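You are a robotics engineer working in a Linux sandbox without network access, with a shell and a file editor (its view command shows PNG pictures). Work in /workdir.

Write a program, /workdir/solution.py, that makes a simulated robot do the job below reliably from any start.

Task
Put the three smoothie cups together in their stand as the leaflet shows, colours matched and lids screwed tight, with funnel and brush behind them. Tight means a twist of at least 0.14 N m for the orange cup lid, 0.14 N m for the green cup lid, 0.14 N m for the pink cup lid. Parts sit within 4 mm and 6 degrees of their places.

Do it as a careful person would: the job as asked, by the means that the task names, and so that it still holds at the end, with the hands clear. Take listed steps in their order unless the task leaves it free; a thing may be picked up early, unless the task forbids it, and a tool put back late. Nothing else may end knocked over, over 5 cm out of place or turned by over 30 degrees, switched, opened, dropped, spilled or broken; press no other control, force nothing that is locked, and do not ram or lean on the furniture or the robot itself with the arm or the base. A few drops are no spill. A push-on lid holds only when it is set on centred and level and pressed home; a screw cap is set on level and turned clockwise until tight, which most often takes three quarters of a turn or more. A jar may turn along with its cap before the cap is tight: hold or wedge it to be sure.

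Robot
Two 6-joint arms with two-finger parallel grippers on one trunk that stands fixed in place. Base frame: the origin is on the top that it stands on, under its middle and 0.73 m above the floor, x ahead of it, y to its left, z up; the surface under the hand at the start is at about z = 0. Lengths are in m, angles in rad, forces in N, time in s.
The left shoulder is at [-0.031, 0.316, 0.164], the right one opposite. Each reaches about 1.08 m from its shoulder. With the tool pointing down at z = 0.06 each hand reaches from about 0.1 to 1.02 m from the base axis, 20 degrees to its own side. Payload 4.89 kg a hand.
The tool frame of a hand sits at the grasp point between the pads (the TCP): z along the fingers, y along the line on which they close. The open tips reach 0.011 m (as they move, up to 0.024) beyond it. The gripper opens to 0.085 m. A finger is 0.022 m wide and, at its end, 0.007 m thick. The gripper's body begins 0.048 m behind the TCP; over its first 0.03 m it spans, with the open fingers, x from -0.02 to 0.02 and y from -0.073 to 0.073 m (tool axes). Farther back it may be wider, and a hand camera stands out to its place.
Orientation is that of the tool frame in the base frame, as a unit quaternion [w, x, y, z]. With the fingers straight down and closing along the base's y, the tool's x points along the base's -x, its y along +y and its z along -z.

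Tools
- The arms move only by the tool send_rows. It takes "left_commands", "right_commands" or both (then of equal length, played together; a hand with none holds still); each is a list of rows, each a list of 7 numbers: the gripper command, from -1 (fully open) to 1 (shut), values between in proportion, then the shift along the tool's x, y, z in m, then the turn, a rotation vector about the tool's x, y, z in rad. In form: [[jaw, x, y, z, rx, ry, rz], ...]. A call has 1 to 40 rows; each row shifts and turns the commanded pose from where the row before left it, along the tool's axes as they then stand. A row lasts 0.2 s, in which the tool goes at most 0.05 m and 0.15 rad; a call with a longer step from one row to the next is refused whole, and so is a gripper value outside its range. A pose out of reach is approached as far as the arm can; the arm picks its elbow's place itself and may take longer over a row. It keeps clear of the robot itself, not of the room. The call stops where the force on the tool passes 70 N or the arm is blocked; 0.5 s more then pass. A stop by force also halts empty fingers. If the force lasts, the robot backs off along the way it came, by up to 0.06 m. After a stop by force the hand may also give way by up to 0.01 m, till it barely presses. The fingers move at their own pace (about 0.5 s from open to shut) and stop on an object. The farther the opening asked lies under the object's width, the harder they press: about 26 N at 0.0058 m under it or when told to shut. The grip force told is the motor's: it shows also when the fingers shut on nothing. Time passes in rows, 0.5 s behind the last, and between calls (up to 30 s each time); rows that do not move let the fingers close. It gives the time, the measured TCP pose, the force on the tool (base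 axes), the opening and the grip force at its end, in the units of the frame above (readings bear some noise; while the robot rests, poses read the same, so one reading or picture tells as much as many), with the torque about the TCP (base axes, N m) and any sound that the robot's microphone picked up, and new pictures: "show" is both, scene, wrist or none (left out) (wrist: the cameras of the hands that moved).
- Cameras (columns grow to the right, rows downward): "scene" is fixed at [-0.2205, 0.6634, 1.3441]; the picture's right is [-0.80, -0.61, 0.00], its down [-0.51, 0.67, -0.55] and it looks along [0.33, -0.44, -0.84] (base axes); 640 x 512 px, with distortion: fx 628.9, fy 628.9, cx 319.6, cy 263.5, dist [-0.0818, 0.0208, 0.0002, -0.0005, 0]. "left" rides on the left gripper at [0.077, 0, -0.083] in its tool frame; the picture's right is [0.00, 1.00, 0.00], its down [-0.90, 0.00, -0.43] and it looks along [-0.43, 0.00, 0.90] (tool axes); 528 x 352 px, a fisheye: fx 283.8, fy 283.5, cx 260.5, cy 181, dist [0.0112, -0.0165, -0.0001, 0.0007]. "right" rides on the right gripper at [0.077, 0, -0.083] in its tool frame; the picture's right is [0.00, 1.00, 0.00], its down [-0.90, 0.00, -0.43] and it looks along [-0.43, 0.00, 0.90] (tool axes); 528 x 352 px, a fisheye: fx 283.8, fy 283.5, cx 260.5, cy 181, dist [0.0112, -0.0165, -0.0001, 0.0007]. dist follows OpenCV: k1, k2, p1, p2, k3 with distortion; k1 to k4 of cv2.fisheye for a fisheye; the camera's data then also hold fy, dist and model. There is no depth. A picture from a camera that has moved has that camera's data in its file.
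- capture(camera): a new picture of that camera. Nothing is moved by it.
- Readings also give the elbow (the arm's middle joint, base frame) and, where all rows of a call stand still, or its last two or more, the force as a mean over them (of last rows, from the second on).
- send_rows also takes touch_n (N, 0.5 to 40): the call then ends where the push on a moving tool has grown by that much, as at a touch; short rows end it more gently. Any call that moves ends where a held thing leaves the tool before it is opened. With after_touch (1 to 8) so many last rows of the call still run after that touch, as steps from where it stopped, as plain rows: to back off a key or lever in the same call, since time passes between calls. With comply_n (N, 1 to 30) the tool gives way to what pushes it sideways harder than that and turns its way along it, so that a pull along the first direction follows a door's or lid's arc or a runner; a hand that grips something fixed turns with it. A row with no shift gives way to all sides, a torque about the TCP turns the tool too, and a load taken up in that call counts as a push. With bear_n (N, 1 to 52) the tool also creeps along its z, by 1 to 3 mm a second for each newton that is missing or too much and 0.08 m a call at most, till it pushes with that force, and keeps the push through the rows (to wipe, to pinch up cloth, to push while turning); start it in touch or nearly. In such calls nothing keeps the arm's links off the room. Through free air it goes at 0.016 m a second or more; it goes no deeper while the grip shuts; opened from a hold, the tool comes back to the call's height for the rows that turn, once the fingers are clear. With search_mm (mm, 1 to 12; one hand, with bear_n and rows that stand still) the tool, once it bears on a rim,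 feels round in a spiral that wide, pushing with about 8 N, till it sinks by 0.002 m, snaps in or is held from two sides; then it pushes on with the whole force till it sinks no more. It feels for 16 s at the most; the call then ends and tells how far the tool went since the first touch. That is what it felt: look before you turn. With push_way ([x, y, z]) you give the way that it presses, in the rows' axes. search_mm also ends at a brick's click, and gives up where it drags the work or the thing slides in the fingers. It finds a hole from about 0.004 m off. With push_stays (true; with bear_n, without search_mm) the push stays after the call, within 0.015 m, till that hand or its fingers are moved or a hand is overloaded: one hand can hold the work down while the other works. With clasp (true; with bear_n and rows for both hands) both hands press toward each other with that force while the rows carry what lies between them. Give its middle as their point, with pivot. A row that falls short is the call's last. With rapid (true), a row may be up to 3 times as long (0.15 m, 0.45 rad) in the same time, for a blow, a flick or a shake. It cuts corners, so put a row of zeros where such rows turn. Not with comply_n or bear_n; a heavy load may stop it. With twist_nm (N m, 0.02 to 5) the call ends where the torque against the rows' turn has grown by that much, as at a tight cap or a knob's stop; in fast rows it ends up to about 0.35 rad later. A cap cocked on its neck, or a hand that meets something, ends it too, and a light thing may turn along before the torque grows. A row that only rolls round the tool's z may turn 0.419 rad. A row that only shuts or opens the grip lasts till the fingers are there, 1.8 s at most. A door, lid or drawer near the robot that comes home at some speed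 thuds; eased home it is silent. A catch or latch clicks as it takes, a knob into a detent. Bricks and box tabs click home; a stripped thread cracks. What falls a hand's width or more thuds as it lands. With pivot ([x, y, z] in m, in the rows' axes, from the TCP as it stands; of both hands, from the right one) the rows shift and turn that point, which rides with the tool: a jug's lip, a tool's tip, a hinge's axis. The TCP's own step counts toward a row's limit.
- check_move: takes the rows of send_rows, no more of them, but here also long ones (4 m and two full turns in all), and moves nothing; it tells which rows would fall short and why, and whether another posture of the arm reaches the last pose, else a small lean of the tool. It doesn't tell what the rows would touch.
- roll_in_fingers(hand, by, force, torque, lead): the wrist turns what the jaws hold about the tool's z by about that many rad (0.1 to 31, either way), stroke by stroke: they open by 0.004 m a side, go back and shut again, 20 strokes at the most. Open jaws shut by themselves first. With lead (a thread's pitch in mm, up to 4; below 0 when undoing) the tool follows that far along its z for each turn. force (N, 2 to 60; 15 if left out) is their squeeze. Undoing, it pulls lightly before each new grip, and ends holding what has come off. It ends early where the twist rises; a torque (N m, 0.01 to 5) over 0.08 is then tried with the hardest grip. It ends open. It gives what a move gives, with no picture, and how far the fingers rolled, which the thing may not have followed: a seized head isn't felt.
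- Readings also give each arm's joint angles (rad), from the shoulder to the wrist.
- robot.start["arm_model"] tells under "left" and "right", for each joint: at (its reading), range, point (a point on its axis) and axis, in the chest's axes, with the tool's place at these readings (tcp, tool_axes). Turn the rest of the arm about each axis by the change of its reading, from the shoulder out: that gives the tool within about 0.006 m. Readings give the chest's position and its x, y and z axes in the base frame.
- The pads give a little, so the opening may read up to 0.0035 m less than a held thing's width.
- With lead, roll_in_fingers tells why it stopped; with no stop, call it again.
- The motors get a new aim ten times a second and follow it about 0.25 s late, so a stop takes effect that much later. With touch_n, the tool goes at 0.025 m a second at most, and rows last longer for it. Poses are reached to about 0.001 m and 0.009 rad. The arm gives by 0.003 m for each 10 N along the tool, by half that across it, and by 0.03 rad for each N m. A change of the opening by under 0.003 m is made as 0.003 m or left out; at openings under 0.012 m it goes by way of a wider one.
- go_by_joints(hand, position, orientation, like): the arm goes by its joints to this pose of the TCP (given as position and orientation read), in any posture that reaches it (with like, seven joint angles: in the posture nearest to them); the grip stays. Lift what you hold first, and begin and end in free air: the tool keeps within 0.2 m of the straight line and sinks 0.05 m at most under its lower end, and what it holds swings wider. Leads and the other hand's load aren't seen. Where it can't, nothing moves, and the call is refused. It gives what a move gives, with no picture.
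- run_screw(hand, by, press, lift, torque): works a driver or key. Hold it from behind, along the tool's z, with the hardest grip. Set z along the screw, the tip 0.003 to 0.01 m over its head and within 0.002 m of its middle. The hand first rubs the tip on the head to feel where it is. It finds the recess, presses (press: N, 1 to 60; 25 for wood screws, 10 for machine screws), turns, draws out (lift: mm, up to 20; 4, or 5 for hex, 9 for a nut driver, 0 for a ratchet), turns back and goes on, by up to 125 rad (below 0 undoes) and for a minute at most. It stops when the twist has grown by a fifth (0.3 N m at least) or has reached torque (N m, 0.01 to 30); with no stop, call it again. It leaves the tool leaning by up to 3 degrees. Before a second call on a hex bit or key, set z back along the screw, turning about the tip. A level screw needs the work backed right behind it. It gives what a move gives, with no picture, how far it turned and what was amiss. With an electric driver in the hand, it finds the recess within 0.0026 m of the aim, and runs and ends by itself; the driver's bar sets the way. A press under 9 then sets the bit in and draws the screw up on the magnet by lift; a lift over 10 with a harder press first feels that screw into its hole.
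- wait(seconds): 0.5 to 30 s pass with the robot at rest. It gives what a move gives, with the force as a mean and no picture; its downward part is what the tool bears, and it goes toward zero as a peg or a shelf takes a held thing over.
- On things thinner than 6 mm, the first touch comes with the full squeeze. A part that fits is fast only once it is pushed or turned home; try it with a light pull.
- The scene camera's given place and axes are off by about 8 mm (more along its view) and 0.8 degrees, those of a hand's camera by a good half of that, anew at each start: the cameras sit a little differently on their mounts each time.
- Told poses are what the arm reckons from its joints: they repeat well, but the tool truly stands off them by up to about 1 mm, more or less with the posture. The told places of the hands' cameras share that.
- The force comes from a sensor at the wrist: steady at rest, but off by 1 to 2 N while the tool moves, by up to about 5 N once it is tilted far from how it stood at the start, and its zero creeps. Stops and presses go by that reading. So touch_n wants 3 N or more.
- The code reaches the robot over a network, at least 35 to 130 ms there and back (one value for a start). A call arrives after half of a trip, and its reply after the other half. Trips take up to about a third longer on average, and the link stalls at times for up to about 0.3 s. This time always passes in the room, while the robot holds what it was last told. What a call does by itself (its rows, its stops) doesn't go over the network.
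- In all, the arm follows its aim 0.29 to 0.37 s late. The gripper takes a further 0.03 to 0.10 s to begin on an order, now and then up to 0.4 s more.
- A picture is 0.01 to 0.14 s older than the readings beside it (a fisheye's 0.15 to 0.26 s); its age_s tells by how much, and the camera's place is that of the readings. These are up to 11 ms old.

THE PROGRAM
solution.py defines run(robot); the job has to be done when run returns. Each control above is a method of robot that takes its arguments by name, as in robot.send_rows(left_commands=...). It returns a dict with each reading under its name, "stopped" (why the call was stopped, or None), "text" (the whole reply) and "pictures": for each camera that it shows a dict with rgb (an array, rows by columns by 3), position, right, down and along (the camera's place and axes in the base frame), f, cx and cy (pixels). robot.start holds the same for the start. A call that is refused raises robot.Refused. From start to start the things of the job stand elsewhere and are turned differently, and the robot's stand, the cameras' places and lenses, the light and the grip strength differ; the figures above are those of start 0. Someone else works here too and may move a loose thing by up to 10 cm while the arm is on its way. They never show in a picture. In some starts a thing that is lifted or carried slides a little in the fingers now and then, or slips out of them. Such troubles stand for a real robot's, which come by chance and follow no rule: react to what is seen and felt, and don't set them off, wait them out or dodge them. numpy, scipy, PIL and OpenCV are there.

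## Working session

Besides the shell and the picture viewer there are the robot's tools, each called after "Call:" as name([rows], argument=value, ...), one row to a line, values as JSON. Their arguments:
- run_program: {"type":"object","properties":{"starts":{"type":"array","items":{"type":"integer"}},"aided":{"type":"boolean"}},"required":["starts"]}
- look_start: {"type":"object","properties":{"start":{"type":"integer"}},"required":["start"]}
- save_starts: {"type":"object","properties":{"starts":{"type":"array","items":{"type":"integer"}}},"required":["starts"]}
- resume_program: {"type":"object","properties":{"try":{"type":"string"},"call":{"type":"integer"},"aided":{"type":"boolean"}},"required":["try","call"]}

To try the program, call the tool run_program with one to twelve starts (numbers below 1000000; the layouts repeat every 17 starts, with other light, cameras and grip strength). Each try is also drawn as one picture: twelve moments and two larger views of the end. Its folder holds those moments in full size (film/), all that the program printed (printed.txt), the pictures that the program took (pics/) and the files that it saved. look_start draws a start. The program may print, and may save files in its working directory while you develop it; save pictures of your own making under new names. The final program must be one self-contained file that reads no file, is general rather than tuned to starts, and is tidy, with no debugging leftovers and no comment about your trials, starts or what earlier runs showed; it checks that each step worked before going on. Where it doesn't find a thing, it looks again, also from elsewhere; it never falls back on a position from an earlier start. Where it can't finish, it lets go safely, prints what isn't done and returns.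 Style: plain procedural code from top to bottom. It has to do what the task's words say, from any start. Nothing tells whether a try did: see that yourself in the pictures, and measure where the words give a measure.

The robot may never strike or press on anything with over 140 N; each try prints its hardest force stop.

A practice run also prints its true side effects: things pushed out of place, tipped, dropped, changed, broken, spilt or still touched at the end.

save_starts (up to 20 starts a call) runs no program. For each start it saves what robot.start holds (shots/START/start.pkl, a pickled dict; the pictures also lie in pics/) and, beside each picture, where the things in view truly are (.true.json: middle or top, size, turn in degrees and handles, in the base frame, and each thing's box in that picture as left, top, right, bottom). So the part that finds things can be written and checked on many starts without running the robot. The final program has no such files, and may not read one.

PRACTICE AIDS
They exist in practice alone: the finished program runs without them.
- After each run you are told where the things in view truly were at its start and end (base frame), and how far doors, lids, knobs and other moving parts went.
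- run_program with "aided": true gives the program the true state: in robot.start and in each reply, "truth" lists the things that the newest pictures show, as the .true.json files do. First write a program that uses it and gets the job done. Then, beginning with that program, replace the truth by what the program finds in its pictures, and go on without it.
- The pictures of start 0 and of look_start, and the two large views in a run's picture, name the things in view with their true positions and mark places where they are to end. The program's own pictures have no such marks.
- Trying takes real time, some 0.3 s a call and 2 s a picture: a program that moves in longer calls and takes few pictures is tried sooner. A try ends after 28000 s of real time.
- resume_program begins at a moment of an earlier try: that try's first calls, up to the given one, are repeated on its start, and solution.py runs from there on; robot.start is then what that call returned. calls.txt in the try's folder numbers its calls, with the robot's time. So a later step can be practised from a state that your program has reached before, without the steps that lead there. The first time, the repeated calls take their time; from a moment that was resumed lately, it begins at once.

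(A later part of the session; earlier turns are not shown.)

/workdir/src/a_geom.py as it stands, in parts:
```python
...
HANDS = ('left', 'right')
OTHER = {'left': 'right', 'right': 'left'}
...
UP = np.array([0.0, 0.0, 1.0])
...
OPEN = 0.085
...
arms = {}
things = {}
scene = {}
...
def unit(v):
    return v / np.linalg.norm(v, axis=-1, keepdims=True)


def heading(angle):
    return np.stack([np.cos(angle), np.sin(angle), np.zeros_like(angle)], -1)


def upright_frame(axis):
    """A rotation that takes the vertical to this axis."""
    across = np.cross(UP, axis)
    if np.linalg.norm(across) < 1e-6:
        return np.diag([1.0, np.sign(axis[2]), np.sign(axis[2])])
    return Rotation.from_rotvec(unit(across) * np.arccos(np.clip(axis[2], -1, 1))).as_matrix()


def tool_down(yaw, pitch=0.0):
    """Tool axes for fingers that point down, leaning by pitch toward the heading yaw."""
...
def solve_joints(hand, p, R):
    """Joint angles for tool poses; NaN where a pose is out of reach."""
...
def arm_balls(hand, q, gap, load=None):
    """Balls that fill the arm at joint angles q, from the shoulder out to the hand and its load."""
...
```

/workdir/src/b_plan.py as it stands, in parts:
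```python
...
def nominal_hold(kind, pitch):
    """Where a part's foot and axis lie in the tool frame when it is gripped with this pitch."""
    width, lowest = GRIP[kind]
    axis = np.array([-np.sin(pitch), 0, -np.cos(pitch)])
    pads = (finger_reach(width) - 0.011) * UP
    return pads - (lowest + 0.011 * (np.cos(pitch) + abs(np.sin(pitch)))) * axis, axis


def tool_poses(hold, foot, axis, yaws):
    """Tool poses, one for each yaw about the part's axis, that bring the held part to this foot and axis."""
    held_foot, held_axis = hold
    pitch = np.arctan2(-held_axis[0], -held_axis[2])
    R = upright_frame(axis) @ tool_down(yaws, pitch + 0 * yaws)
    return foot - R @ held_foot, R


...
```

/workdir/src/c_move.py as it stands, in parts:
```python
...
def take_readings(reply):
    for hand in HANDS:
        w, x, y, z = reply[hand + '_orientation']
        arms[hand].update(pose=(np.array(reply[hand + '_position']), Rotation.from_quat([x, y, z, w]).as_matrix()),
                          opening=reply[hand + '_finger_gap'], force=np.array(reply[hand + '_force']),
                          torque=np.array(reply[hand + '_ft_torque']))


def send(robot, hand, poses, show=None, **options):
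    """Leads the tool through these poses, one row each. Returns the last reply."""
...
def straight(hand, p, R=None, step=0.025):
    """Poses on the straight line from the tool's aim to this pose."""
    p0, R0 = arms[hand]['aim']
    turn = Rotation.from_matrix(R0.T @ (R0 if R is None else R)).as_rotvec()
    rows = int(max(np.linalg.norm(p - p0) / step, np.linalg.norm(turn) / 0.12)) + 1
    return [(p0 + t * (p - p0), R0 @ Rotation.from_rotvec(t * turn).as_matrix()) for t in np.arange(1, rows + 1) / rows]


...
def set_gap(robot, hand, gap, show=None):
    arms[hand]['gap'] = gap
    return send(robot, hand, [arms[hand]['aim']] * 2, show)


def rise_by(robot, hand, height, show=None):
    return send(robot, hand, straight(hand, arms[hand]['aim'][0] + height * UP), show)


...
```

```bash
cd /workdir; cat src/a_geom.py src/b_plan.py src/c_move.py > solution.py; cat >> solution.py <<'E'
import pickle,re
def run(robot):
    for hand,m in (('left',1),('right',-1)): arms[hand]={'base':np.array([0.06,m*0.42,0.164]),'gap':0.044,'least_pan':-3.2}
    take_readings(robot.start)
    for hand in HANDS: arms[hand]['aim']=arms[hand]['pose']
    scene.update(holders=[],floor=-0.1,leaflet=(0.49,0.18,0.22))
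    hand='left'; base=np.array([0.06,0.42,0]); way=unit(np.array([0.032,-0.105,0]))
    send(robot,hand,straight(hand,arms[hand]['aim'][0]+0.04*way))
    for gap,jaw in ((0.085,-1),(0.085,0.5),(0.022,0.5)):
      set_gap(robot,hand,gap)
      for pitch in (0.6,0.75,0.9):
        line=[]
        for z in (0.03,0.04,0.055,0.07):
            R=tool_down(1.86,pitch); p0,R0=arms[hand]['aim']; rows=[]
            for d in np.arange(0.15,0.105,-0.002):
                p1=base+d*way+z*UP
                rows.append([jaw,*(R0.T@(p1-p0)),*Rotation.from_matrix(R0.T@R).as_rotvec()]); p0,R0=p1,R
            t=robot.check_move(left_commands=np.array(rows).tolist())['text']
            m=re.search(r'row (\d+)',t); line.append((z,m and round(0.15-0.002*(int(m.group(1))-2),3),t[t.find(':',28)+2:][:18]))
        print(gap,jaw,pitch,line)
E
```

```text
(no output)
```

Call:
resume_program(try="012_start10", call=80)

```text
start 10: the program ran to its end; ended at 233 s after 40 calls; force stops 0; side effects: none; picture: runs/015_start10/film.png
truly, at the start (base frame, m): smoothie cup stand middle [0.335, 0.066, 0.026], turned 3.0 degrees; orange smoothie cup middle [0.411, 0.415, 0.063], turned -91.0 degrees; mixing grid middle [0.313, 0.527, 0.021], turned -91.0 degrees; orange smoothie straw middle [0.22, -0.124, 0.091], turned -95.0 degrees; green smoothie cup middle [0.409, 0.315, 0.063], turned -91.0 degrees; mixing grid middle [0.092, 0.315, 0.016], turned 179.0 degrees; green smoothie straw middle [0.207, -0.264, 0.091], turned -95.0 degrees; pink smoothie cup middle [0.413, 0.515, 0.063], turned -91.0 degrees; mixing grid middle [0.31, 0.397, 0.021], turned -91.0 degrees; pink smoothie straw middle [0.213, -0.194, 0.091], turned -95.0 degrees; filling funnel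 middle [0.254, 0.318, 0.032], turned -91.0 degrees; straw brush middle [0.2, -0.333, 0.082], turned -95.0 degrees; orange cup lid middle [0.305, -0.343, 0.024], turned -95.0 degrees; green cup lid middle [0.324, -0.134, 0.024], turned -95.0 degrees; pink cup lid middle [0.364, -0.243, 0.024], turned -95.0 degrees; smoothie cup parts tray middle [0.336, 0.417, 0.005], turned -91.0 degrees
truly, at the end (base frame, m): smoothie cup stand middle [0.335, 0.066, 0.026], turned 3.0 degrees; orange smoothie cup middle [0.247, 0.045, 0.073], turned -151.0 degrees; mixing grid middle [0.247, 0.045, 0.123], turned 179.0 degrees; orange smoothie straw middle [0.22, -0.124, 0.091], turned -95.0 degrees; green smoothie cup middle [0.336, 0.05, 0.073], turned -122.0 degrees; mixing grid middle [0.092, 0.315, 0.016], turned 179.0 degrees; green smoothie straw middle [0.207, -0.264, 0.091], turned -95.0 degrees; pink smoothie cup middle [0.427, 0.054, 0.073], turned 134.0 degrees; mixing grid middle [0.31, 0.397, 0.021], turned -91.0 degrees; pink smoothie straw middle [0.213, -0.194, 0.091], turned -95.0 degrees; filling funnel middle [0.288, 0.117, 0.042], turned -75.0 degrees; straw brush middle [0.377, 0.121, 0.092], turned -51.0 degrees; orange cup lid middle [0.305, -0.343, 0.024], turned -95.0 degrees; green cup lid middle [0.324, -0.134, 0.024], turned -95.0 degrees; pink cup lid middle [0.364, -0.243, 0.024], turned -95.0 degrees; smoothie cup parts tray middle [0.336, 0.417, 0.005], turned -91.0 degrees
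0.085 -1 0.6 [(0.03, None, 'very row is in rea'), (0.04, 0.108, 'the arm would meet'), (0.055, 0.11, 'the arm would meet'), (0.07, 0.118, 'the arm would meet')]
0.085 -1 0.75 [(0.03, None, 'very row is in rea'), (0.04, 0.11, 'the arm would meet'), (0.055, None, 'very row is in rea'), (0.07, None, 'very row is in rea')]
0.085 -1 0.9 [(0.03, None, 'very row is in rea'), (0.04, 0.108, 'the arm would meet'), (0.055, 0.108, 'the arm would meet'), (0.07, 0.108, 'the arm would meet')]
0.085 0.5 0.6 [(0.03, None, 'very row is in rea'), (0.04, 0.108, 'the arm would meet'), (0.055, 0.11, 'the arm would meet'), (0.07, 0.118, 'the arm would meet')]
0.085 0.5 0.75 [(0.03, None, 'very row is in rea'), (0.04, 0.11, 'the arm would meet'), (0.055, None, 'very row is in rea'), (0.07, None, 'very row is in rea')]
0.085 0.5 0.9 [(0.03, None, 'very row is in rea'), (0.04, 0.108, 'the arm would meet'), (0.055, 0.108, 'the arm would meet'), (0.07, 0.108, 'the arm would meet')]
0.022 0.5 0.6 [(0.03, 0.112, 'the arm would meet'), (0.04, 0.118, 'the arm would meet'), (0.055, 0.122, 'the arm would meet'), (0.07, 0.122, 'the arm would meet')]
0.022 0.5 0.75 [(0.03, 0.112, 'the arm would meet'), (0.04, 0.122, 'the arm would meet'), (0.055, None, 'very row is in rea'), (0.07, None, 'very row is in rea')]
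0.022 0.5 0.9 [(0.03, 0.112, 'the arm would meet'), (0.04, 0.124, 'the arm would meet'), (0.055, 0.126, 'the arm would meet'), (0.07, 0.126, 'the arm would meet')]
```

```bash
cd /workdir; cat src/a_geom.py src/b_plan.py src/c_move.py > solution.py; cat >> solution.py <<'E'
def st(tag,r):
    a=arms['left']; print(tag,a['pose'][0].round(4),((a['pose'][0]-a['aim'][0])*1000).round(1),a['opening'],a['force'],r['stopped'],[k for k in r if 'left' not in k and 'right' not in k], r['text'][:200].replace('\n','|'))
def run(robot):
    for hand,m in (('left',1),('right',-1)): arms[hand]={'base':np.array([0.06,m*0.42,0.164]),'gap':0.044,'least_pan':-3.2}
    take_readings(robot.start)
    for hand in HANDS: arms[hand]['aim']=arms[hand]['pose']
    hand='left'; way=unit(np.array([0.032,-0.105,0])); foot=np.array([0.092,0.315,0])
    p,R=tool_poses(nominal_hold('grid',0.75),foot,UP,np.array(1.83))
    st('short',send(robot,hand,straight(hand,p))); arms[hand]['aim']=arms[hand]['pose']
    set_gap(robot,hand,OPEN)
    st('down',send(robot,hand,straight(hand,p,R,step=0.015)))
    st('grip',set_gap(robot,hand,0))
    st('out',send(robot,hand,straight(hand,p+0.03*way+0.012*UP)))
    st('up',rise_by(robot,hand,0.04))
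E
```

```text
(no output)
```

Call:
resume_program(try="012_start10", call=80)

```text
start 10: the program ran to its end; ended at 233 s after 6 calls; force stops 0; side effects: cups grid is still touched; picture: runs/016_start10/film.png
truly, at the start (base frame, m): smoothie cup stand middle [0.335, 0.066, 0.026], turned 3.0 degrees; orange smoothie cup middle [0.411, 0.415, 0.063], turned -91.0 degrees; mixing grid middle [0.313, 0.527, 0.021], turned -91.0 degrees; orange smoothie straw middle [0.22, -0.124, 0.091], turned -95.0 degrees; green smoothie cup middle [0.409, 0.315, 0.063], turned -91.0 degrees; mixing grid middle [0.092, 0.315, 0.016], turned 179.0 degrees; green smoothie straw middle [0.207, -0.264, 0.091], turned -95.0 degrees; pink smoothie cup middle [0.413, 0.515, 0.063], turned -91.0 degrees; mixing grid middle [0.31, 0.397, 0.021], turned -91.0 degrees; pink smoothie straw middle [0.213, -0.194, 0.091], turned -95.0 degrees; filling funnel middle [0.254, 0.318, 0.032], turned -91.0 degrees; straw brush middle [0.2, -0.333, 0.082], turned -95.0 degrees; orange cup lid middle [0.305, -0.343, 0.024], turned -95.0 degrees; green cup lid middle [0.324, -0.134, 0.024], turned -95.0 degrees; pink cup lid middle [0.364, -0.243, 0.024], turned -95.0 degrees; smoothie cup parts tray middle [0.336, 0.417, 0.005], turned -91.0 degrees
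truly, at the end (base frame, m): smoothie cup stand middle [0.335, 0.066, 0.026], turned 3.0 degrees; orange smoothie cup middle [0.247, 0.045, 0.073], turned -151.0 degrees; mixing grid middle [0.247, 0.045, 0.123], turned 179.0 degrees; orange smoothie straw middle [0.22, -0.124, 0.091], turned -95.0 degrees; green smoothie cup middle [0.336, 0.05, 0.073], turned -122.0 degrees; mixing grid middle [0.1, 0.286, 0.068], turned 179.0 degrees; green smoothie straw middle [0.207, -0.264, 0.091], turned -95.0 degrees; pink smoothie cup middle [0.427, 0.054, 0.073], turned 134.0 degrees; mixing grid middle [0.31, 0.397, 0.021], turned -91.0 degrees; pink smoothie straw middle [0.213, -0.194, 0.091], turned -95.0 degrees; filling funnel middle [0.288, 0.117, 0.042], turned -75.0 degrees; straw brush middle [0.377, 0.121, 0.092], turned -51.0 degrees; orange cup lid middle [0.305, -0.343, 0.024], turned -95.0 degrees; green cup lid middle [0.324, -0.134, 0.024], turned -95.0 degrees; pink cup lid middle [0.364, -0.243, 0.024], turned -95.0 degrees; smoothie cup parts tray middle [0.336, 0.417, 0.005], turned -91.0 degrees
short [0.0966 0.3057 0.0869] [ 2.2 -0.3 47.3] 0.0445 [0.7 0.1 1.4] None ['stopped', 'text', 'clock', 'chest position', 'chest axes', 'pictures'] clock: 226.6|left_position: [0.0966, 0.3057, 0.0869]|left_orientation: [-0.224, 0.736, -0.569, -0.289]|left_force: [0.7, 0.1, 1.4]|left_ft_torque: [-0.09, 0.04, 0.03]|left_finger_gap: 0.0445|left_grip
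down [0.0939 0.3071 0.0391] [-0.5  1.1 -0.5] 0.0851 [ 1.3 -0.8  2.2] None ['stopped', 'text', 'clock', 'chest position', 'chest axes', 'pictures'] clock: 229.4|left_position: [0.0939, 0.3071, 0.0391]|left_orientation: [-0.223, 0.738, -0.565, -0.293]|left_force: [1.3, -0.8, 2.2]|left_ft_torque: [-0.09, 0.09, 0.06]|left_finger_gap: 0.0851|left_gri
grip [0.0938 0.3066 0.0392] [-0.6  0.6 -0.4] 0.0212 [ 0.8 -0.2  1.5] None ['stopped', 'text', 'clock', 'chest position', 'chest axes', 'pictures'] clock: 231.1|left_position: [0.0938, 0.3066, 0.0392]|left_orientation: [-0.223, 0.739, -0.565, -0.292]|left_force: [0.8, -0.2, 1.5]|left_mean force: [0.87, -0.55, 1.73]|left_ft_torque: [-0.07, 0.06, 0
out [0.1025 0.2778 0.0515] [-0.6  0.5 -0.1] 0.0212 [ 0.5 -0.5  1.2] None ['stopped', 'text', 'clock', 'chest position', 'chest axes', 'pictures'] clock: 232.1|left_position: [0.1025, 0.2778, 0.0515]|left_orientation: [-0.223, 0.738, -0.565, -0.292]|left_force: [0.5, -0.5, 1.2]|left_ft_torque: [-0.01, 0.05, 0.0]|left_finger_gap: 0.0212|left_grip
up [0.1025 0.2776 0.0914] [-0.6  0.3 -0.2] 0.0212 [ 0.9 -0.4  1.2] None ['stopped', 'text', 'clock', 'chest position', 'chest axes', 'pictures'] clock: 233.2|left_position: [0.1025, 0.2776, 0.0914]|left_orientation: [-0.223, 0.739, -0.565, -0.292]|left_force: [0.9, -0.4, 1.2]|left_ft_torque: [-0.03, 0.07, 0.03]|left_finger_gap: 0.0212|left_gri
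```

```bash
cd /workdir; cat > tmp/data.py <<'E'
import pickle,cv2,numpy as np,glob
_c={}
def load(run):
    if run not in _c:
        L=pickle.load(open(f'/workdir/runs/{run}/log.pkl','rb'))
        for l in L: l['pic']['rgb']=cv2.imdecode(l['pic']['png'],1)
        _c[run]=L
    return _c[run]
RUNS=['011_start0']+['012_start%d'%s for s in range(1,13)]+['011_start14']
def sheet(fn,ims,cols,scale=1):
    ims=[cv2.resize(i,None,fx=scale,fy=scale,interpolation=cv2.INTER_AREA if scale<1 else cv2.INTER_CUBIC) for i in ims]
    h=max(i.shape[0] for i in ims); w=max(i.shape[1] for i in ims); rows=(len(ims)+cols-1)//cols
    M=np.zeros((rows*h,cols*w,3),np.uint8)
    for k,i in enumerate(ims): M[k//cols*h:k//cols*h+i.shape[0],k%cols*w:k%cols*w+i.shape[1]]=i if i.ndim==3 else i[...,None]
    cv2.imwrite(fn,M[...,::-1])
E
python - <<'E'
import sys; sys.path.insert(0,'tmp')
from data import *
L=load('012_start5'); print([(i,l['hand'][0],l['tag']) for i,l in enumerate(L)])
sheet('tmp/a.png',[l['pic']['rgb'] for l in L[:12]],3)
E
```

```text
[(0, 'l', 'survey'), (1, 'l', 'survey'), (2, 'l', 'survey'), (3, 'r', 'survey'), (4, 'r', 'survey'), (5, 'r', 'survey'), (6, 'r', 'calib'), (7, 'r', 'calib'), (8, 'r', 'calib'), (9, 'l', 'calib'), (10, 'l', 'calib'), (11, 'l', 'calib'), (12, 'l', 'hover funnel'), (13, 'l', 'grip funnel'), (14, 'l', 'above funnel'), (15, 'l', 'placed funnel'), (16, 'r', 'hover brush'), (17, 'r', 'grip brush'), (18, 'r', 'above brush'), (19, 'r', 'rim brush'), (20, 'r', 'placed brush'), (21, 'l', 'hover pink cup'), (22, 'l', 'grip pink cup'), (23, 'l', 'above pink cup'), (24, 'l', 'placed pink cup'), (25, 'l', 'hover green cup'), (26, 'l', 'grip green cup'), (27, 'l', 'above green cup'), (28, 'l', 'placed green cup'), (29, 'l', 'hover orange cup'), (30, 'l', 'grip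 orange cup'), (31, 'l', 'above orange cup'), (32, 'l', 'placed orange cup'), (33, 'l', 'hover grid 1'), (34, 'l', 'grip grid 1'), (35, 'l', 'above grid 1'), (36, 'l', 'placed grid 1'), (37, 'l', 'hover grid 2'), (38, 'l', 'grip grid 2'), (39, 'l', 'above grid 2'), (40, 'l', 'placed grid 2'), (41, 'l', 'hover grid 3'), (42, 'l', 'grip grid 3'), (43, 'l', 'above grid 3'), (44, 'l', 'placed grid 3'), (45, 'r', 'hover orange lid'), (46, 'r', 'grip orange lid'), (47, 'r', 'above orange lid'), (48, 'r', 'placed orange lid'), (49, 'r', 'screw orange lid'), (50, 'r', 'screwed orange lid'), (51, 'r', 'screw orange lid'), (52, 'r', 'screwed orange lid'), (53, 'r', 'hover green lid'), (54, 'r', 'grip green lid'), (55, 'r', 'above green lid'), (56, 'r', 'placed green lid'), (57, 'r', 'screw green lid'), (58, 'r', 'screwed green lid'), (59, 'r', 'screw green lid'), (60, 'r', 'screwed green lid'), (61, 'r', 'hover pink lid'), (62, 'r', 'grip pink lid'), (63, 'r', 'above pink lid'), (64, 'r', 'placed pink lid'), (65, 'r', 'screw pink lid'), (66, 'r', 'screwed pink lid'), (67, 'r', 'screw pink lid'), (68, 'r', 'screwed pink lid'), (69, 'r', 'hover orange straw'), (70, 'r', 'grip orange straw'), (71, 'r', 'above orange straw'), (72, 'r', 'placed orange straw'), (73, 'r', 'hover green straw'), (74, 'r', 'grip green straw'), (75, 'r', 'above green straw'), (76, 'r', 'placed green straw'), (77, 'r', 'hover pink straw'), (78, 'r', 'grip pink straw'), (79, 'r', 'above pink straw'), (80, 'r', 'placed pink straw')]
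```

View /workdir/tmp/a.png

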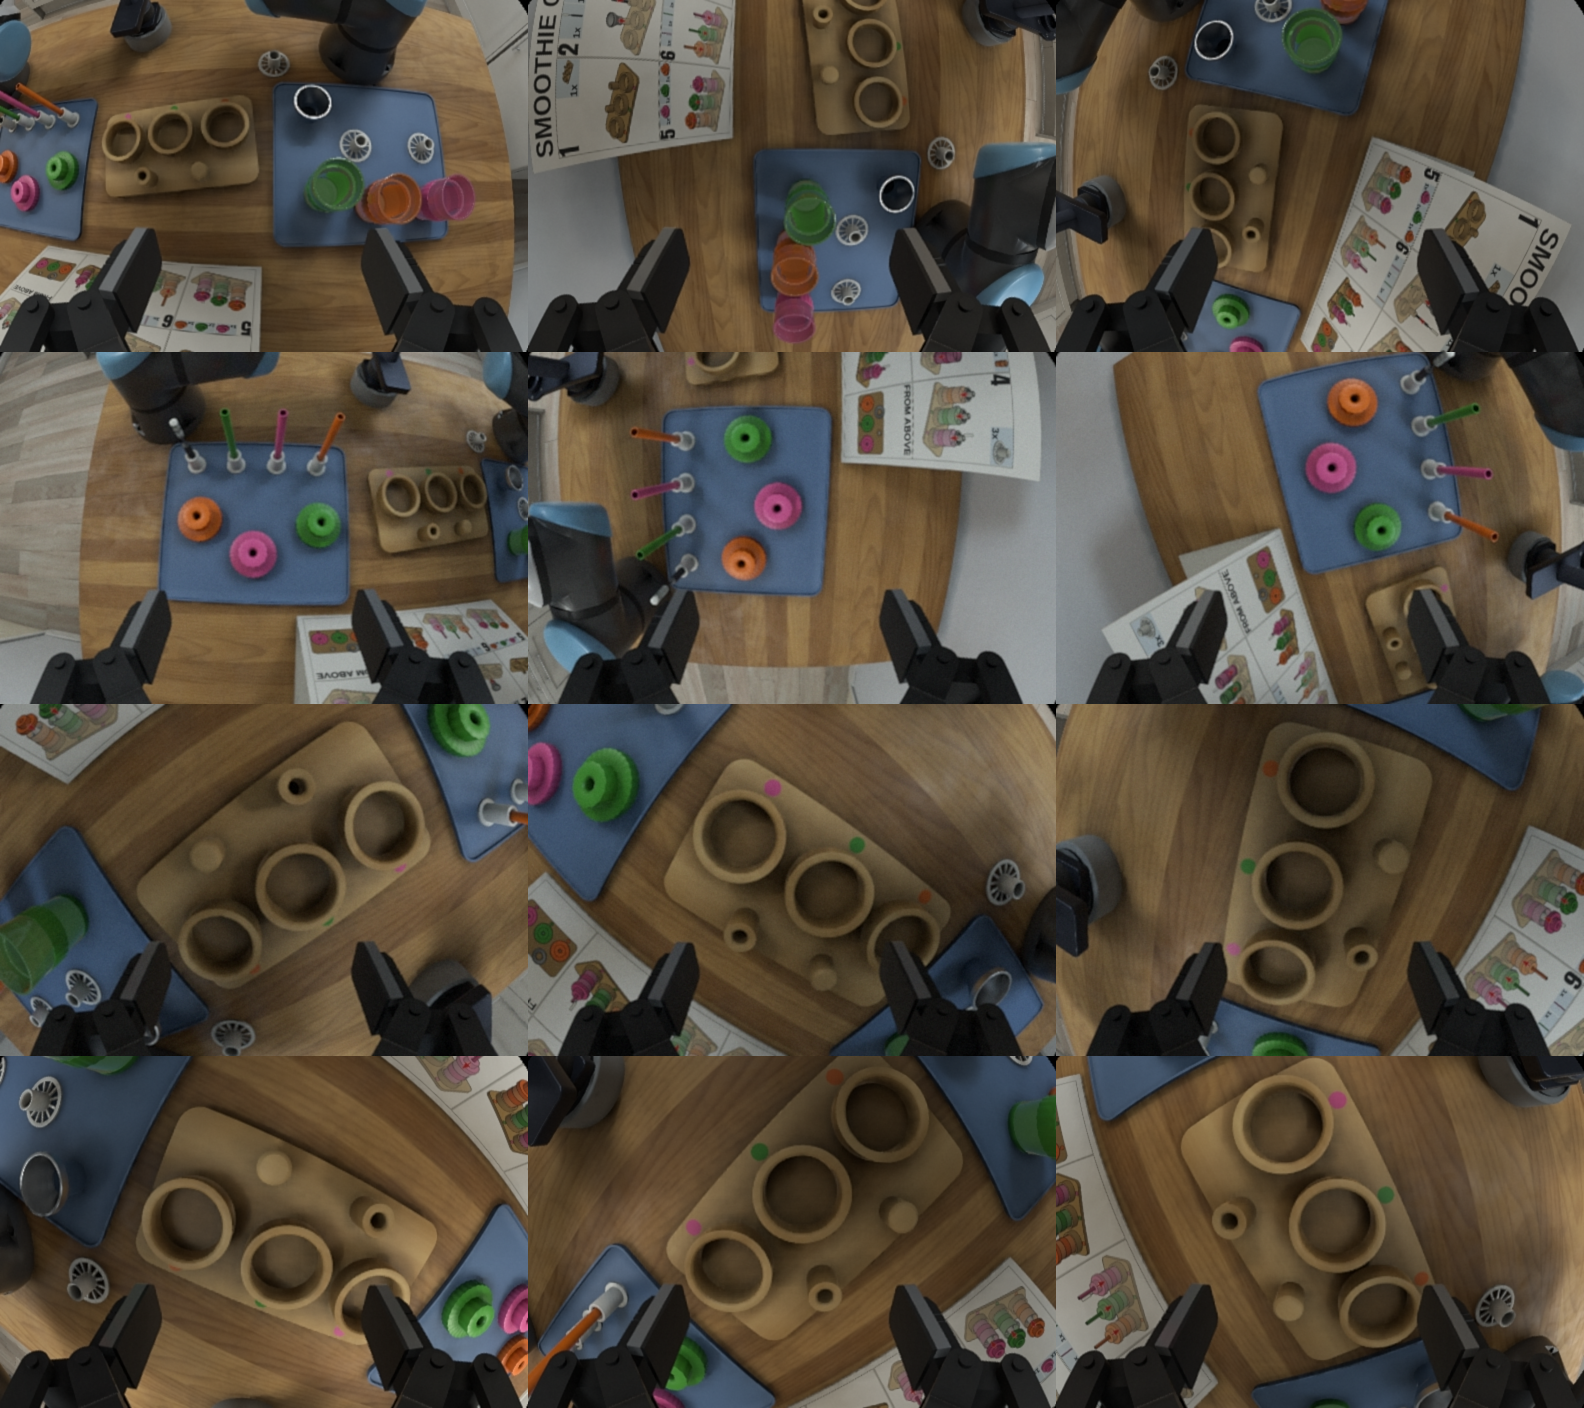

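```bash
cd /workdir; python - <<'E'
import sys; sys.path.insert(0,'tmp')
from data import *
L=load('012_start5')
idx=[12,13,14,15,16,17,18,20,29,30,31,32,37,38,39,40,53,54,55,60,73,74,75,76]
sheet('tmp/a.png',[L[i]['pic']['rgb'] for i in idx],4,0.8)
E
```

```text
(no output)
```

View /workdir/tmp/a.png

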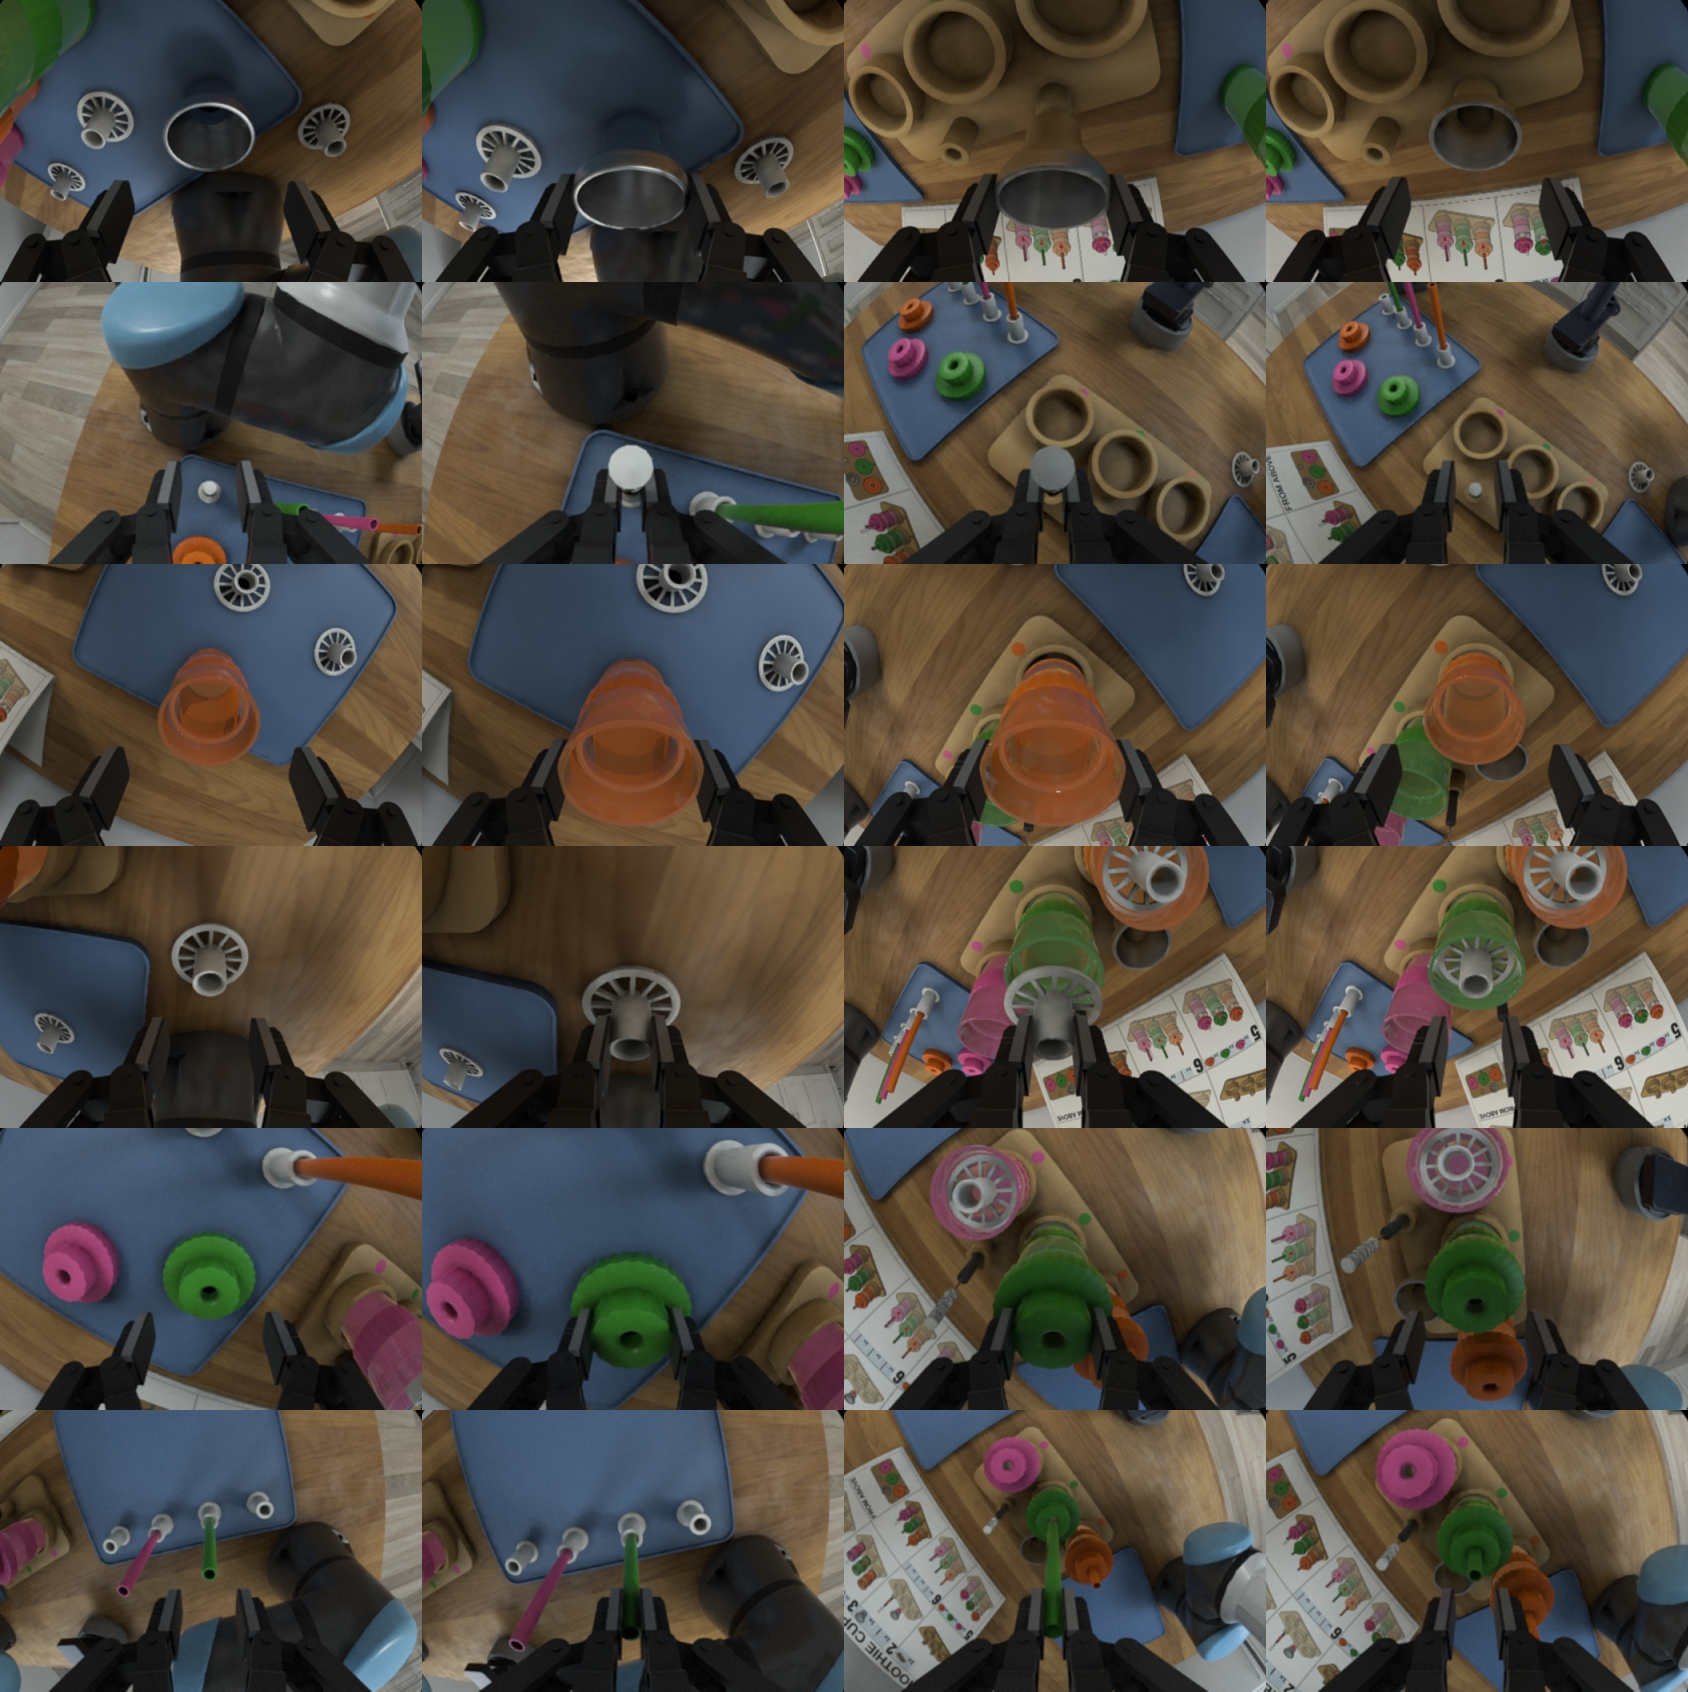

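```bash
cd /workdir; python - <<'E'
import sys; sys.path.insert(0,'tmp')
from data import *
from scipy.spatial.transform import Rotation as Rot
np.set_printoptions(precision=4,suppress=True,linewidth=170)
MOUNT = Rot.from_rotvec([0,-np.arcsin(0.43),0]).as_matrix()@np.array([[0,-1,0],[1,0,0],[0,0,1.]])
for run in RUNS[:7]:
    L=load(run)
    for h in ('left','right'):
        X=[]
        for l in L:
            if l['hand']!=h: continue
            p,R=l['pose']; c=l['pic']; A=np.column_stack([c['right'],c['down'],c['along']])
            X.append([*(R.T@(np.array(c['position'])-p)),*Rot.from_matrix(R.T@A@MOUNT.T).as_rotvec()])
        X=np.array(X); print(run,h[0],np.median(X,0),X.std(0),c['f'],c['fy'],c['cx'],c['cy'],c['dist'])
print({k:v for k,v in c.items() if k not in('rgb','png')}, l['pose'])
E
```

```text
011_start0 l [ 0.0771 -0.0006 -0.0834  0.0005 -0.0001  0.0007] [0.0005 0.0005 0.0002 0.0011 0.0007 0.0007] 283.8 283.5 260.5 181.0 [ 0.0112 -0.0165 -0.0001  0.0007]
011_start0 r [ 0.0767 -0.0006 -0.0832 -0.0001  0.      0.0007] [0.0004 0.0006 0.0002 0.001  0.0009 0.0008] 283.8 283.5 260.5 181.0 [ 0.0112 -0.0165 -0.0001  0.0007]
012_start1 l [ 0.0768 -0.0005 -0.0833 -0.0002 -0.0019  0.0004] [0.0004 0.0004 0.0002 0.0015 0.0017 0.0008] 283.8 283.5 260.5 181.0 [ 0.0112 -0.0165 -0.0001  0.0007]
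012_start1 r [ 0.0766 -0.0003 -0.0831  0.0014 -0.001   0.0004] [0.0003 0.0004 0.0002 0.0019 0.0016 0.0009] 283.8 283.5 260.5 181.0 [ 0.0112 -0.0165 -0.0001  0.0007]
012_start2 l [ 0.0771 -0.0004 -0.0832  0.0008 -0.0007  0.0017] [0.0003 0.0003 0.0002 0.0009 0.0007 0.0007] 283.8 283.5 260.5 181.0 [ 0.0112 -0.0165 -0.0001  0.0007]
012_start2 r [ 0.0769 -0.0004 -0.083   0.0003 -0.0002  0.0016] [0.0003 0.0005 0.0002 0.001  0.001  0.0009] 283.8 283.5 260.5 181.0 [ 0.0112 -0.0165 -0.0001  0.0007]
012_start3 l [ 0.0762  0.0002 -0.0834 -0.001   0.0001 -0.0004] [0.0005 0.0005 0.0001 0.0009 0.0011 0.0008] 283.8 283.5 260.5 181.0 [ 0.0112 -0.0165 -0.0001  0.0007]
012_start3 r [ 0.0764  0.0002 -0.0831 -0.0009 -0.0011 -0.0009] [0.0006 0.0005 0.0002 0.0012 0.0012 0.0009] 283.8 283.5 260.5 181.0 [ 0.0112 -0.0165 -0.0001  0.0007]
012_start4 l [ 0.0773 -0.0004 -0.0833  0.0001 -0.0003 -0.0005] [0.0004 0.0004 0.0002 0.0007 0.0007 0.0007] 283.8 283.5 260.5 181.0 [ 0.0112 -0.0165 -0.0001  0.0007]
012_start4 r [ 0.077  -0.0005 -0.0831 -0.0002  0.0001 -0.0002] [0.0003 0.0005 0.0002 0.0008 0.0008 0.0007] 283.8 283.5 260.5 181.0 [ 0.0112 -0.0165 -0.0001  0.0007]
012_start5 l [ 0.0763 -0.0001 -0.0834  0.0001 -0.0004  0.0011] [0.0004 0.0005 0.0002 0.0008 0.0009 0.0007] 283.8 283.5 260.5 181.0 [ 0.0112 -0.0165 -0.0001  0.0007]
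012_start5 r [ 0.0764  0.0001 -0.0832 -0.0003 -0.0001  0.0011] [0.0005 0.0004 0.0002 0.0008 0.0007 0.0007] 283.8 283.5 260.5 181.0 [ 0.0112 -0.0165 -0.0001  0.0007]
012_start6 l [ 0.0773 -0.0003 -0.0833 -0.0005 -0.0002 -0.0015] [0.0004 0.0005 0.0002 0.0009 0.001  0.0008] 283.8 283.5 260.5 181.0 [ 0.0112 -0.0165 -0.0001  0.0007]
012_start6 r [ 0.077  -0.0005 -0.0831 -0.0002 -0.0004 -0.0024] [0.0004 0.0005 0.0002 0.0008 0.001  0.0007] 283.8 283.5 260.5 181.0 [ 0.0112 -0.0165 -0.0001  0.0007]
{'position': array([0.2638, 0.0513, 0.3316]), 'right': array([-0.7126,  0.7015,  0.0001]), 'down': array([0.6323, 0.6422, 0.4332]), 'along': array([ 0.3038,  0.3088, -0.9014]), 'f': 283.8, 'cx': 260.5, 'cy': 181.0, 'fy': 283.5, 'dist': array([ 0.0112, -0.0165, -0.0001,  0.0007]), 'model': 'fisheye', 'age_s': 0.251} (array([0.3179, 0.1069, 0.2485]), array([[-0.7036, -0.7106,  0.0029],
       [-0.7106,  0.7036,  0.0034],
       [-0.0045,  0.0003, -1.    ]]))
```

```bash
cd /workdir; cat > tmp/moves.py <<'E'
import sys; sys.path.insert(0,'tmp')
from data import *
for run in (sys.argv[1:] or RUNS):
    L=pickle.load(open(f'/workdir/runs/{run}/log.pkl','rb')); last={}; out=[]
    for i,l in enumerate(L):
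        for t in l['truth']:
            n=t['name']; c=np.array(t['centre'])
            if 'tray' in n: continue
            if 'grid' in n:
                G=last.setdefault('G',[])
                if not any(np.linalg.norm(c-g)<0.004 for g in G):
                    if len(G)>=3 and c[2]<0.03 and 'grip' not in l['tag']: out.append((i,l['tag'],'grid at',t['centre']))
                    G.append(c)
                continue
            if n in last and np.linalg.norm(c-last[n][0])>0.004 and not (l['held'] and all(w in n for w in l['held'].split())):
                if not (c[2]>0.1 and 'lid' in n and np.linalg.norm((c-last[n][0])[:2])<0.004): out.append((last[n][1],i,l['tag'],n,((c-last[n][0])*1000).round().tolist()))
            last[n]=(c,i)
    print(run,out)
E
python tmp/moves.py
```

```text
011_start0 []
012_start1 []
012_start2 [(19, 20, 'placed brush', 'smoothie cup stand', [3.0, -9.0, 0.0]), (19, 20, 'placed brush', 'filling funnel', [2.0, -9.0, 0.0])]
012_start3 []
012_start4 []
012_start5 []
012_start6 []
012_start7 [(19, 20, 'hover pink cup', 'pink smoothie cup', [26.0, -18.0, 0.0])]
012_start8 []
012_start9 []
012_start10 []
012_start11 []
012_start12 []
011_start14 [(33, 'placed grid 1', 'grid at', [0.251, 0.416, 0.021]), (37, 'placed grid 2', 'grid at', [0.407, 0.416, 0.021])]
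```

```bash
cd /workdir; cat > tmp/vx.py <<'E'
import sys,time; sys.path.insert(0,'/workdir/tmp')
from data import *
for f in ('a_geom.py','b_plan.py','d_see.py'): exec(open('/workdir/src/'+f).read())
np.set_printoptions(precision=4,suppress=True,linewidth=190)
def reset():
    things.clear(); scene.clear(); scene.update(holders=[],floor=0)
    for hand,m in (('left',1),('right',-1)): arms[hand]={'base':np.array([0.06,m*0.42,0.164]),'gap':OPEN,'least_pan':-3.2,'mount':np.zeros(6),'opening':OPEN}
def mk(l):
    h=l['hand']; arms[h]['pose']=l['pose']; arms[h]['opening']=l['opening']; arms[OTHER[h]]['pose']=l['other']; arms[OTHER[h]]['opening']=OPEN
    v=make_view(h,l['pic']); v['l']=l; return v
def true_stand(l):
    for t in l['truth']:
        if 'stand' in t['name']: return np.array([*t['centre'][:2],np.radians(t['yaw']+90)])
def dots(view,pts,scale=2,col=(255,255,0),im=None):
    if im is None: im=cv2.resize(view['rgb'],None,fx=scale,fy=scale,interpolation=cv2.INTER_CUBIC)
    for u,v in pts:
        if np.isfinite(u+v) and abs(u)<2000 and abs(v)<2000: cv2.circle(im,(int(round(((u+.5)*scale-.5)*16)),int(round(((v+.5)*scale-.5)*16))),14,col,-1,cv2.LINE_AA,4)
    return im
E
cat > src/d_see.py <<'E'


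# ---------------------------------------------------------------- cameras

CAMERA_AT = np.array([0.077, 0, -0.083])
CAMERA_AXES = Rotation.from_euler('zy', [np.pi / 2, -np.arcsin(0.43)]).as_matrix()


def make_view(hand, picture):
    """A hand camera's picture, with the tool pose and the shapes of the arms at that moment."""
    axes = Rotation.from_matrix(np.column_stack([picture[key] for key in ('right', 'down', 'along')])).as_matrix()
    balls = [arm_balls(h, solve_joints(h, *arms[h]['pose']), arms[h]['opening']) for h in HANDS]
    return dict(hand=hand, rgb=picture['rgb'], image=cv2.GaussianBlur(picture['rgb'].astype(np.float32), (0, 0), 0.6),
                focal=np.array([picture['f'], picture['fy']]), centre=np.array([picture['cx'], picture['cy']]),
                dist=picture['dist'], p=arms[hand]['pose'][0], R=axes @ CAMERA_AXES.T,
                balls=[np.concatenate(part) for part in zip(*balls)])


def camera_of(view, mount=None):
    """The camera's place and axes; mount is how far it sits off its nominal place on the hand."""
    mount = arms[view['hand']]['mount'] if mount is None else mount
    axes = view['R'] @ CAMERA_AXES
    return view['p'] + view['R'] @ CAMERA_AT + axes @ mount[:3], axes @ Rotation.from_rotvec(mount[3:]).as_matrix()


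def project(view, points, mount=None):
    place, axes = camera_of(view, mount)
    ray = (points - place) @ axes
    across = np.hypot(ray[..., 0], ray[..., 1]) + 1e-9
    angle = np.minimum(np.arctan2(across, ray[..., 2]), 1.6)
    bent = angle * np.polyval([*view['dist'][::-1], 1], angle ** 2)
    return view['centre'] + view['focal'] * ray[..., :2] * (bent / across)[..., None]


def sample(image, pixels):
    return cv2.remap(image, pixels.astype(np.float32), None, cv2.INTER_LINEAR)


def open_pixels(view):
    """1 where the picture shows the scene, 0 where the arms or the edge of the lens are in the way."""
    mask = np.zeros(view['rgb'].shape[:2], np.float32)
    cv2.circle(mask, tuple(int(c) for c in view['centre']), 298, 1.0, -1)
    mask[:3], mask[-3:], mask[:, :3], mask[:, -3:] = 0, 0, 0, 0
    place, axes = camera_of(view)
    for centre, radius in zip(*view['balls']):
        if (centre - place) @ axes[:, 2] > radius:
            rim = centre + (radius + 0.002) * heading(np.arange(12) * np.pi / 6) @ upright_frame(unit(centre - place)).T
            cv2.fillConvexPoly(mask, project(view, rim).astype(np.int32), 0.0)
    return mask
E
python - <<'E'
import sys; sys.path.insert(0,'tmp')
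from vx import *
reset(); L=load('012_start5')
print(CAMERA_AXES.T)
ims=[]
for i in (0,1,4,13,16,17,31,38,55):
    v=mk(L[i]); m=open_pixels(v); im=v['rgb'].copy(); im[m==0]=im[m==0]//2+np.array([90,0,0],np.uint8); ims.append(im)
sheet('tmp/a.png',ims,3,0.8)
E
```

```text
[[ 0.      1.      0.    ]
 [-0.9028  0.     -0.43  ]
 [-0.43    0.      0.9028]]
```

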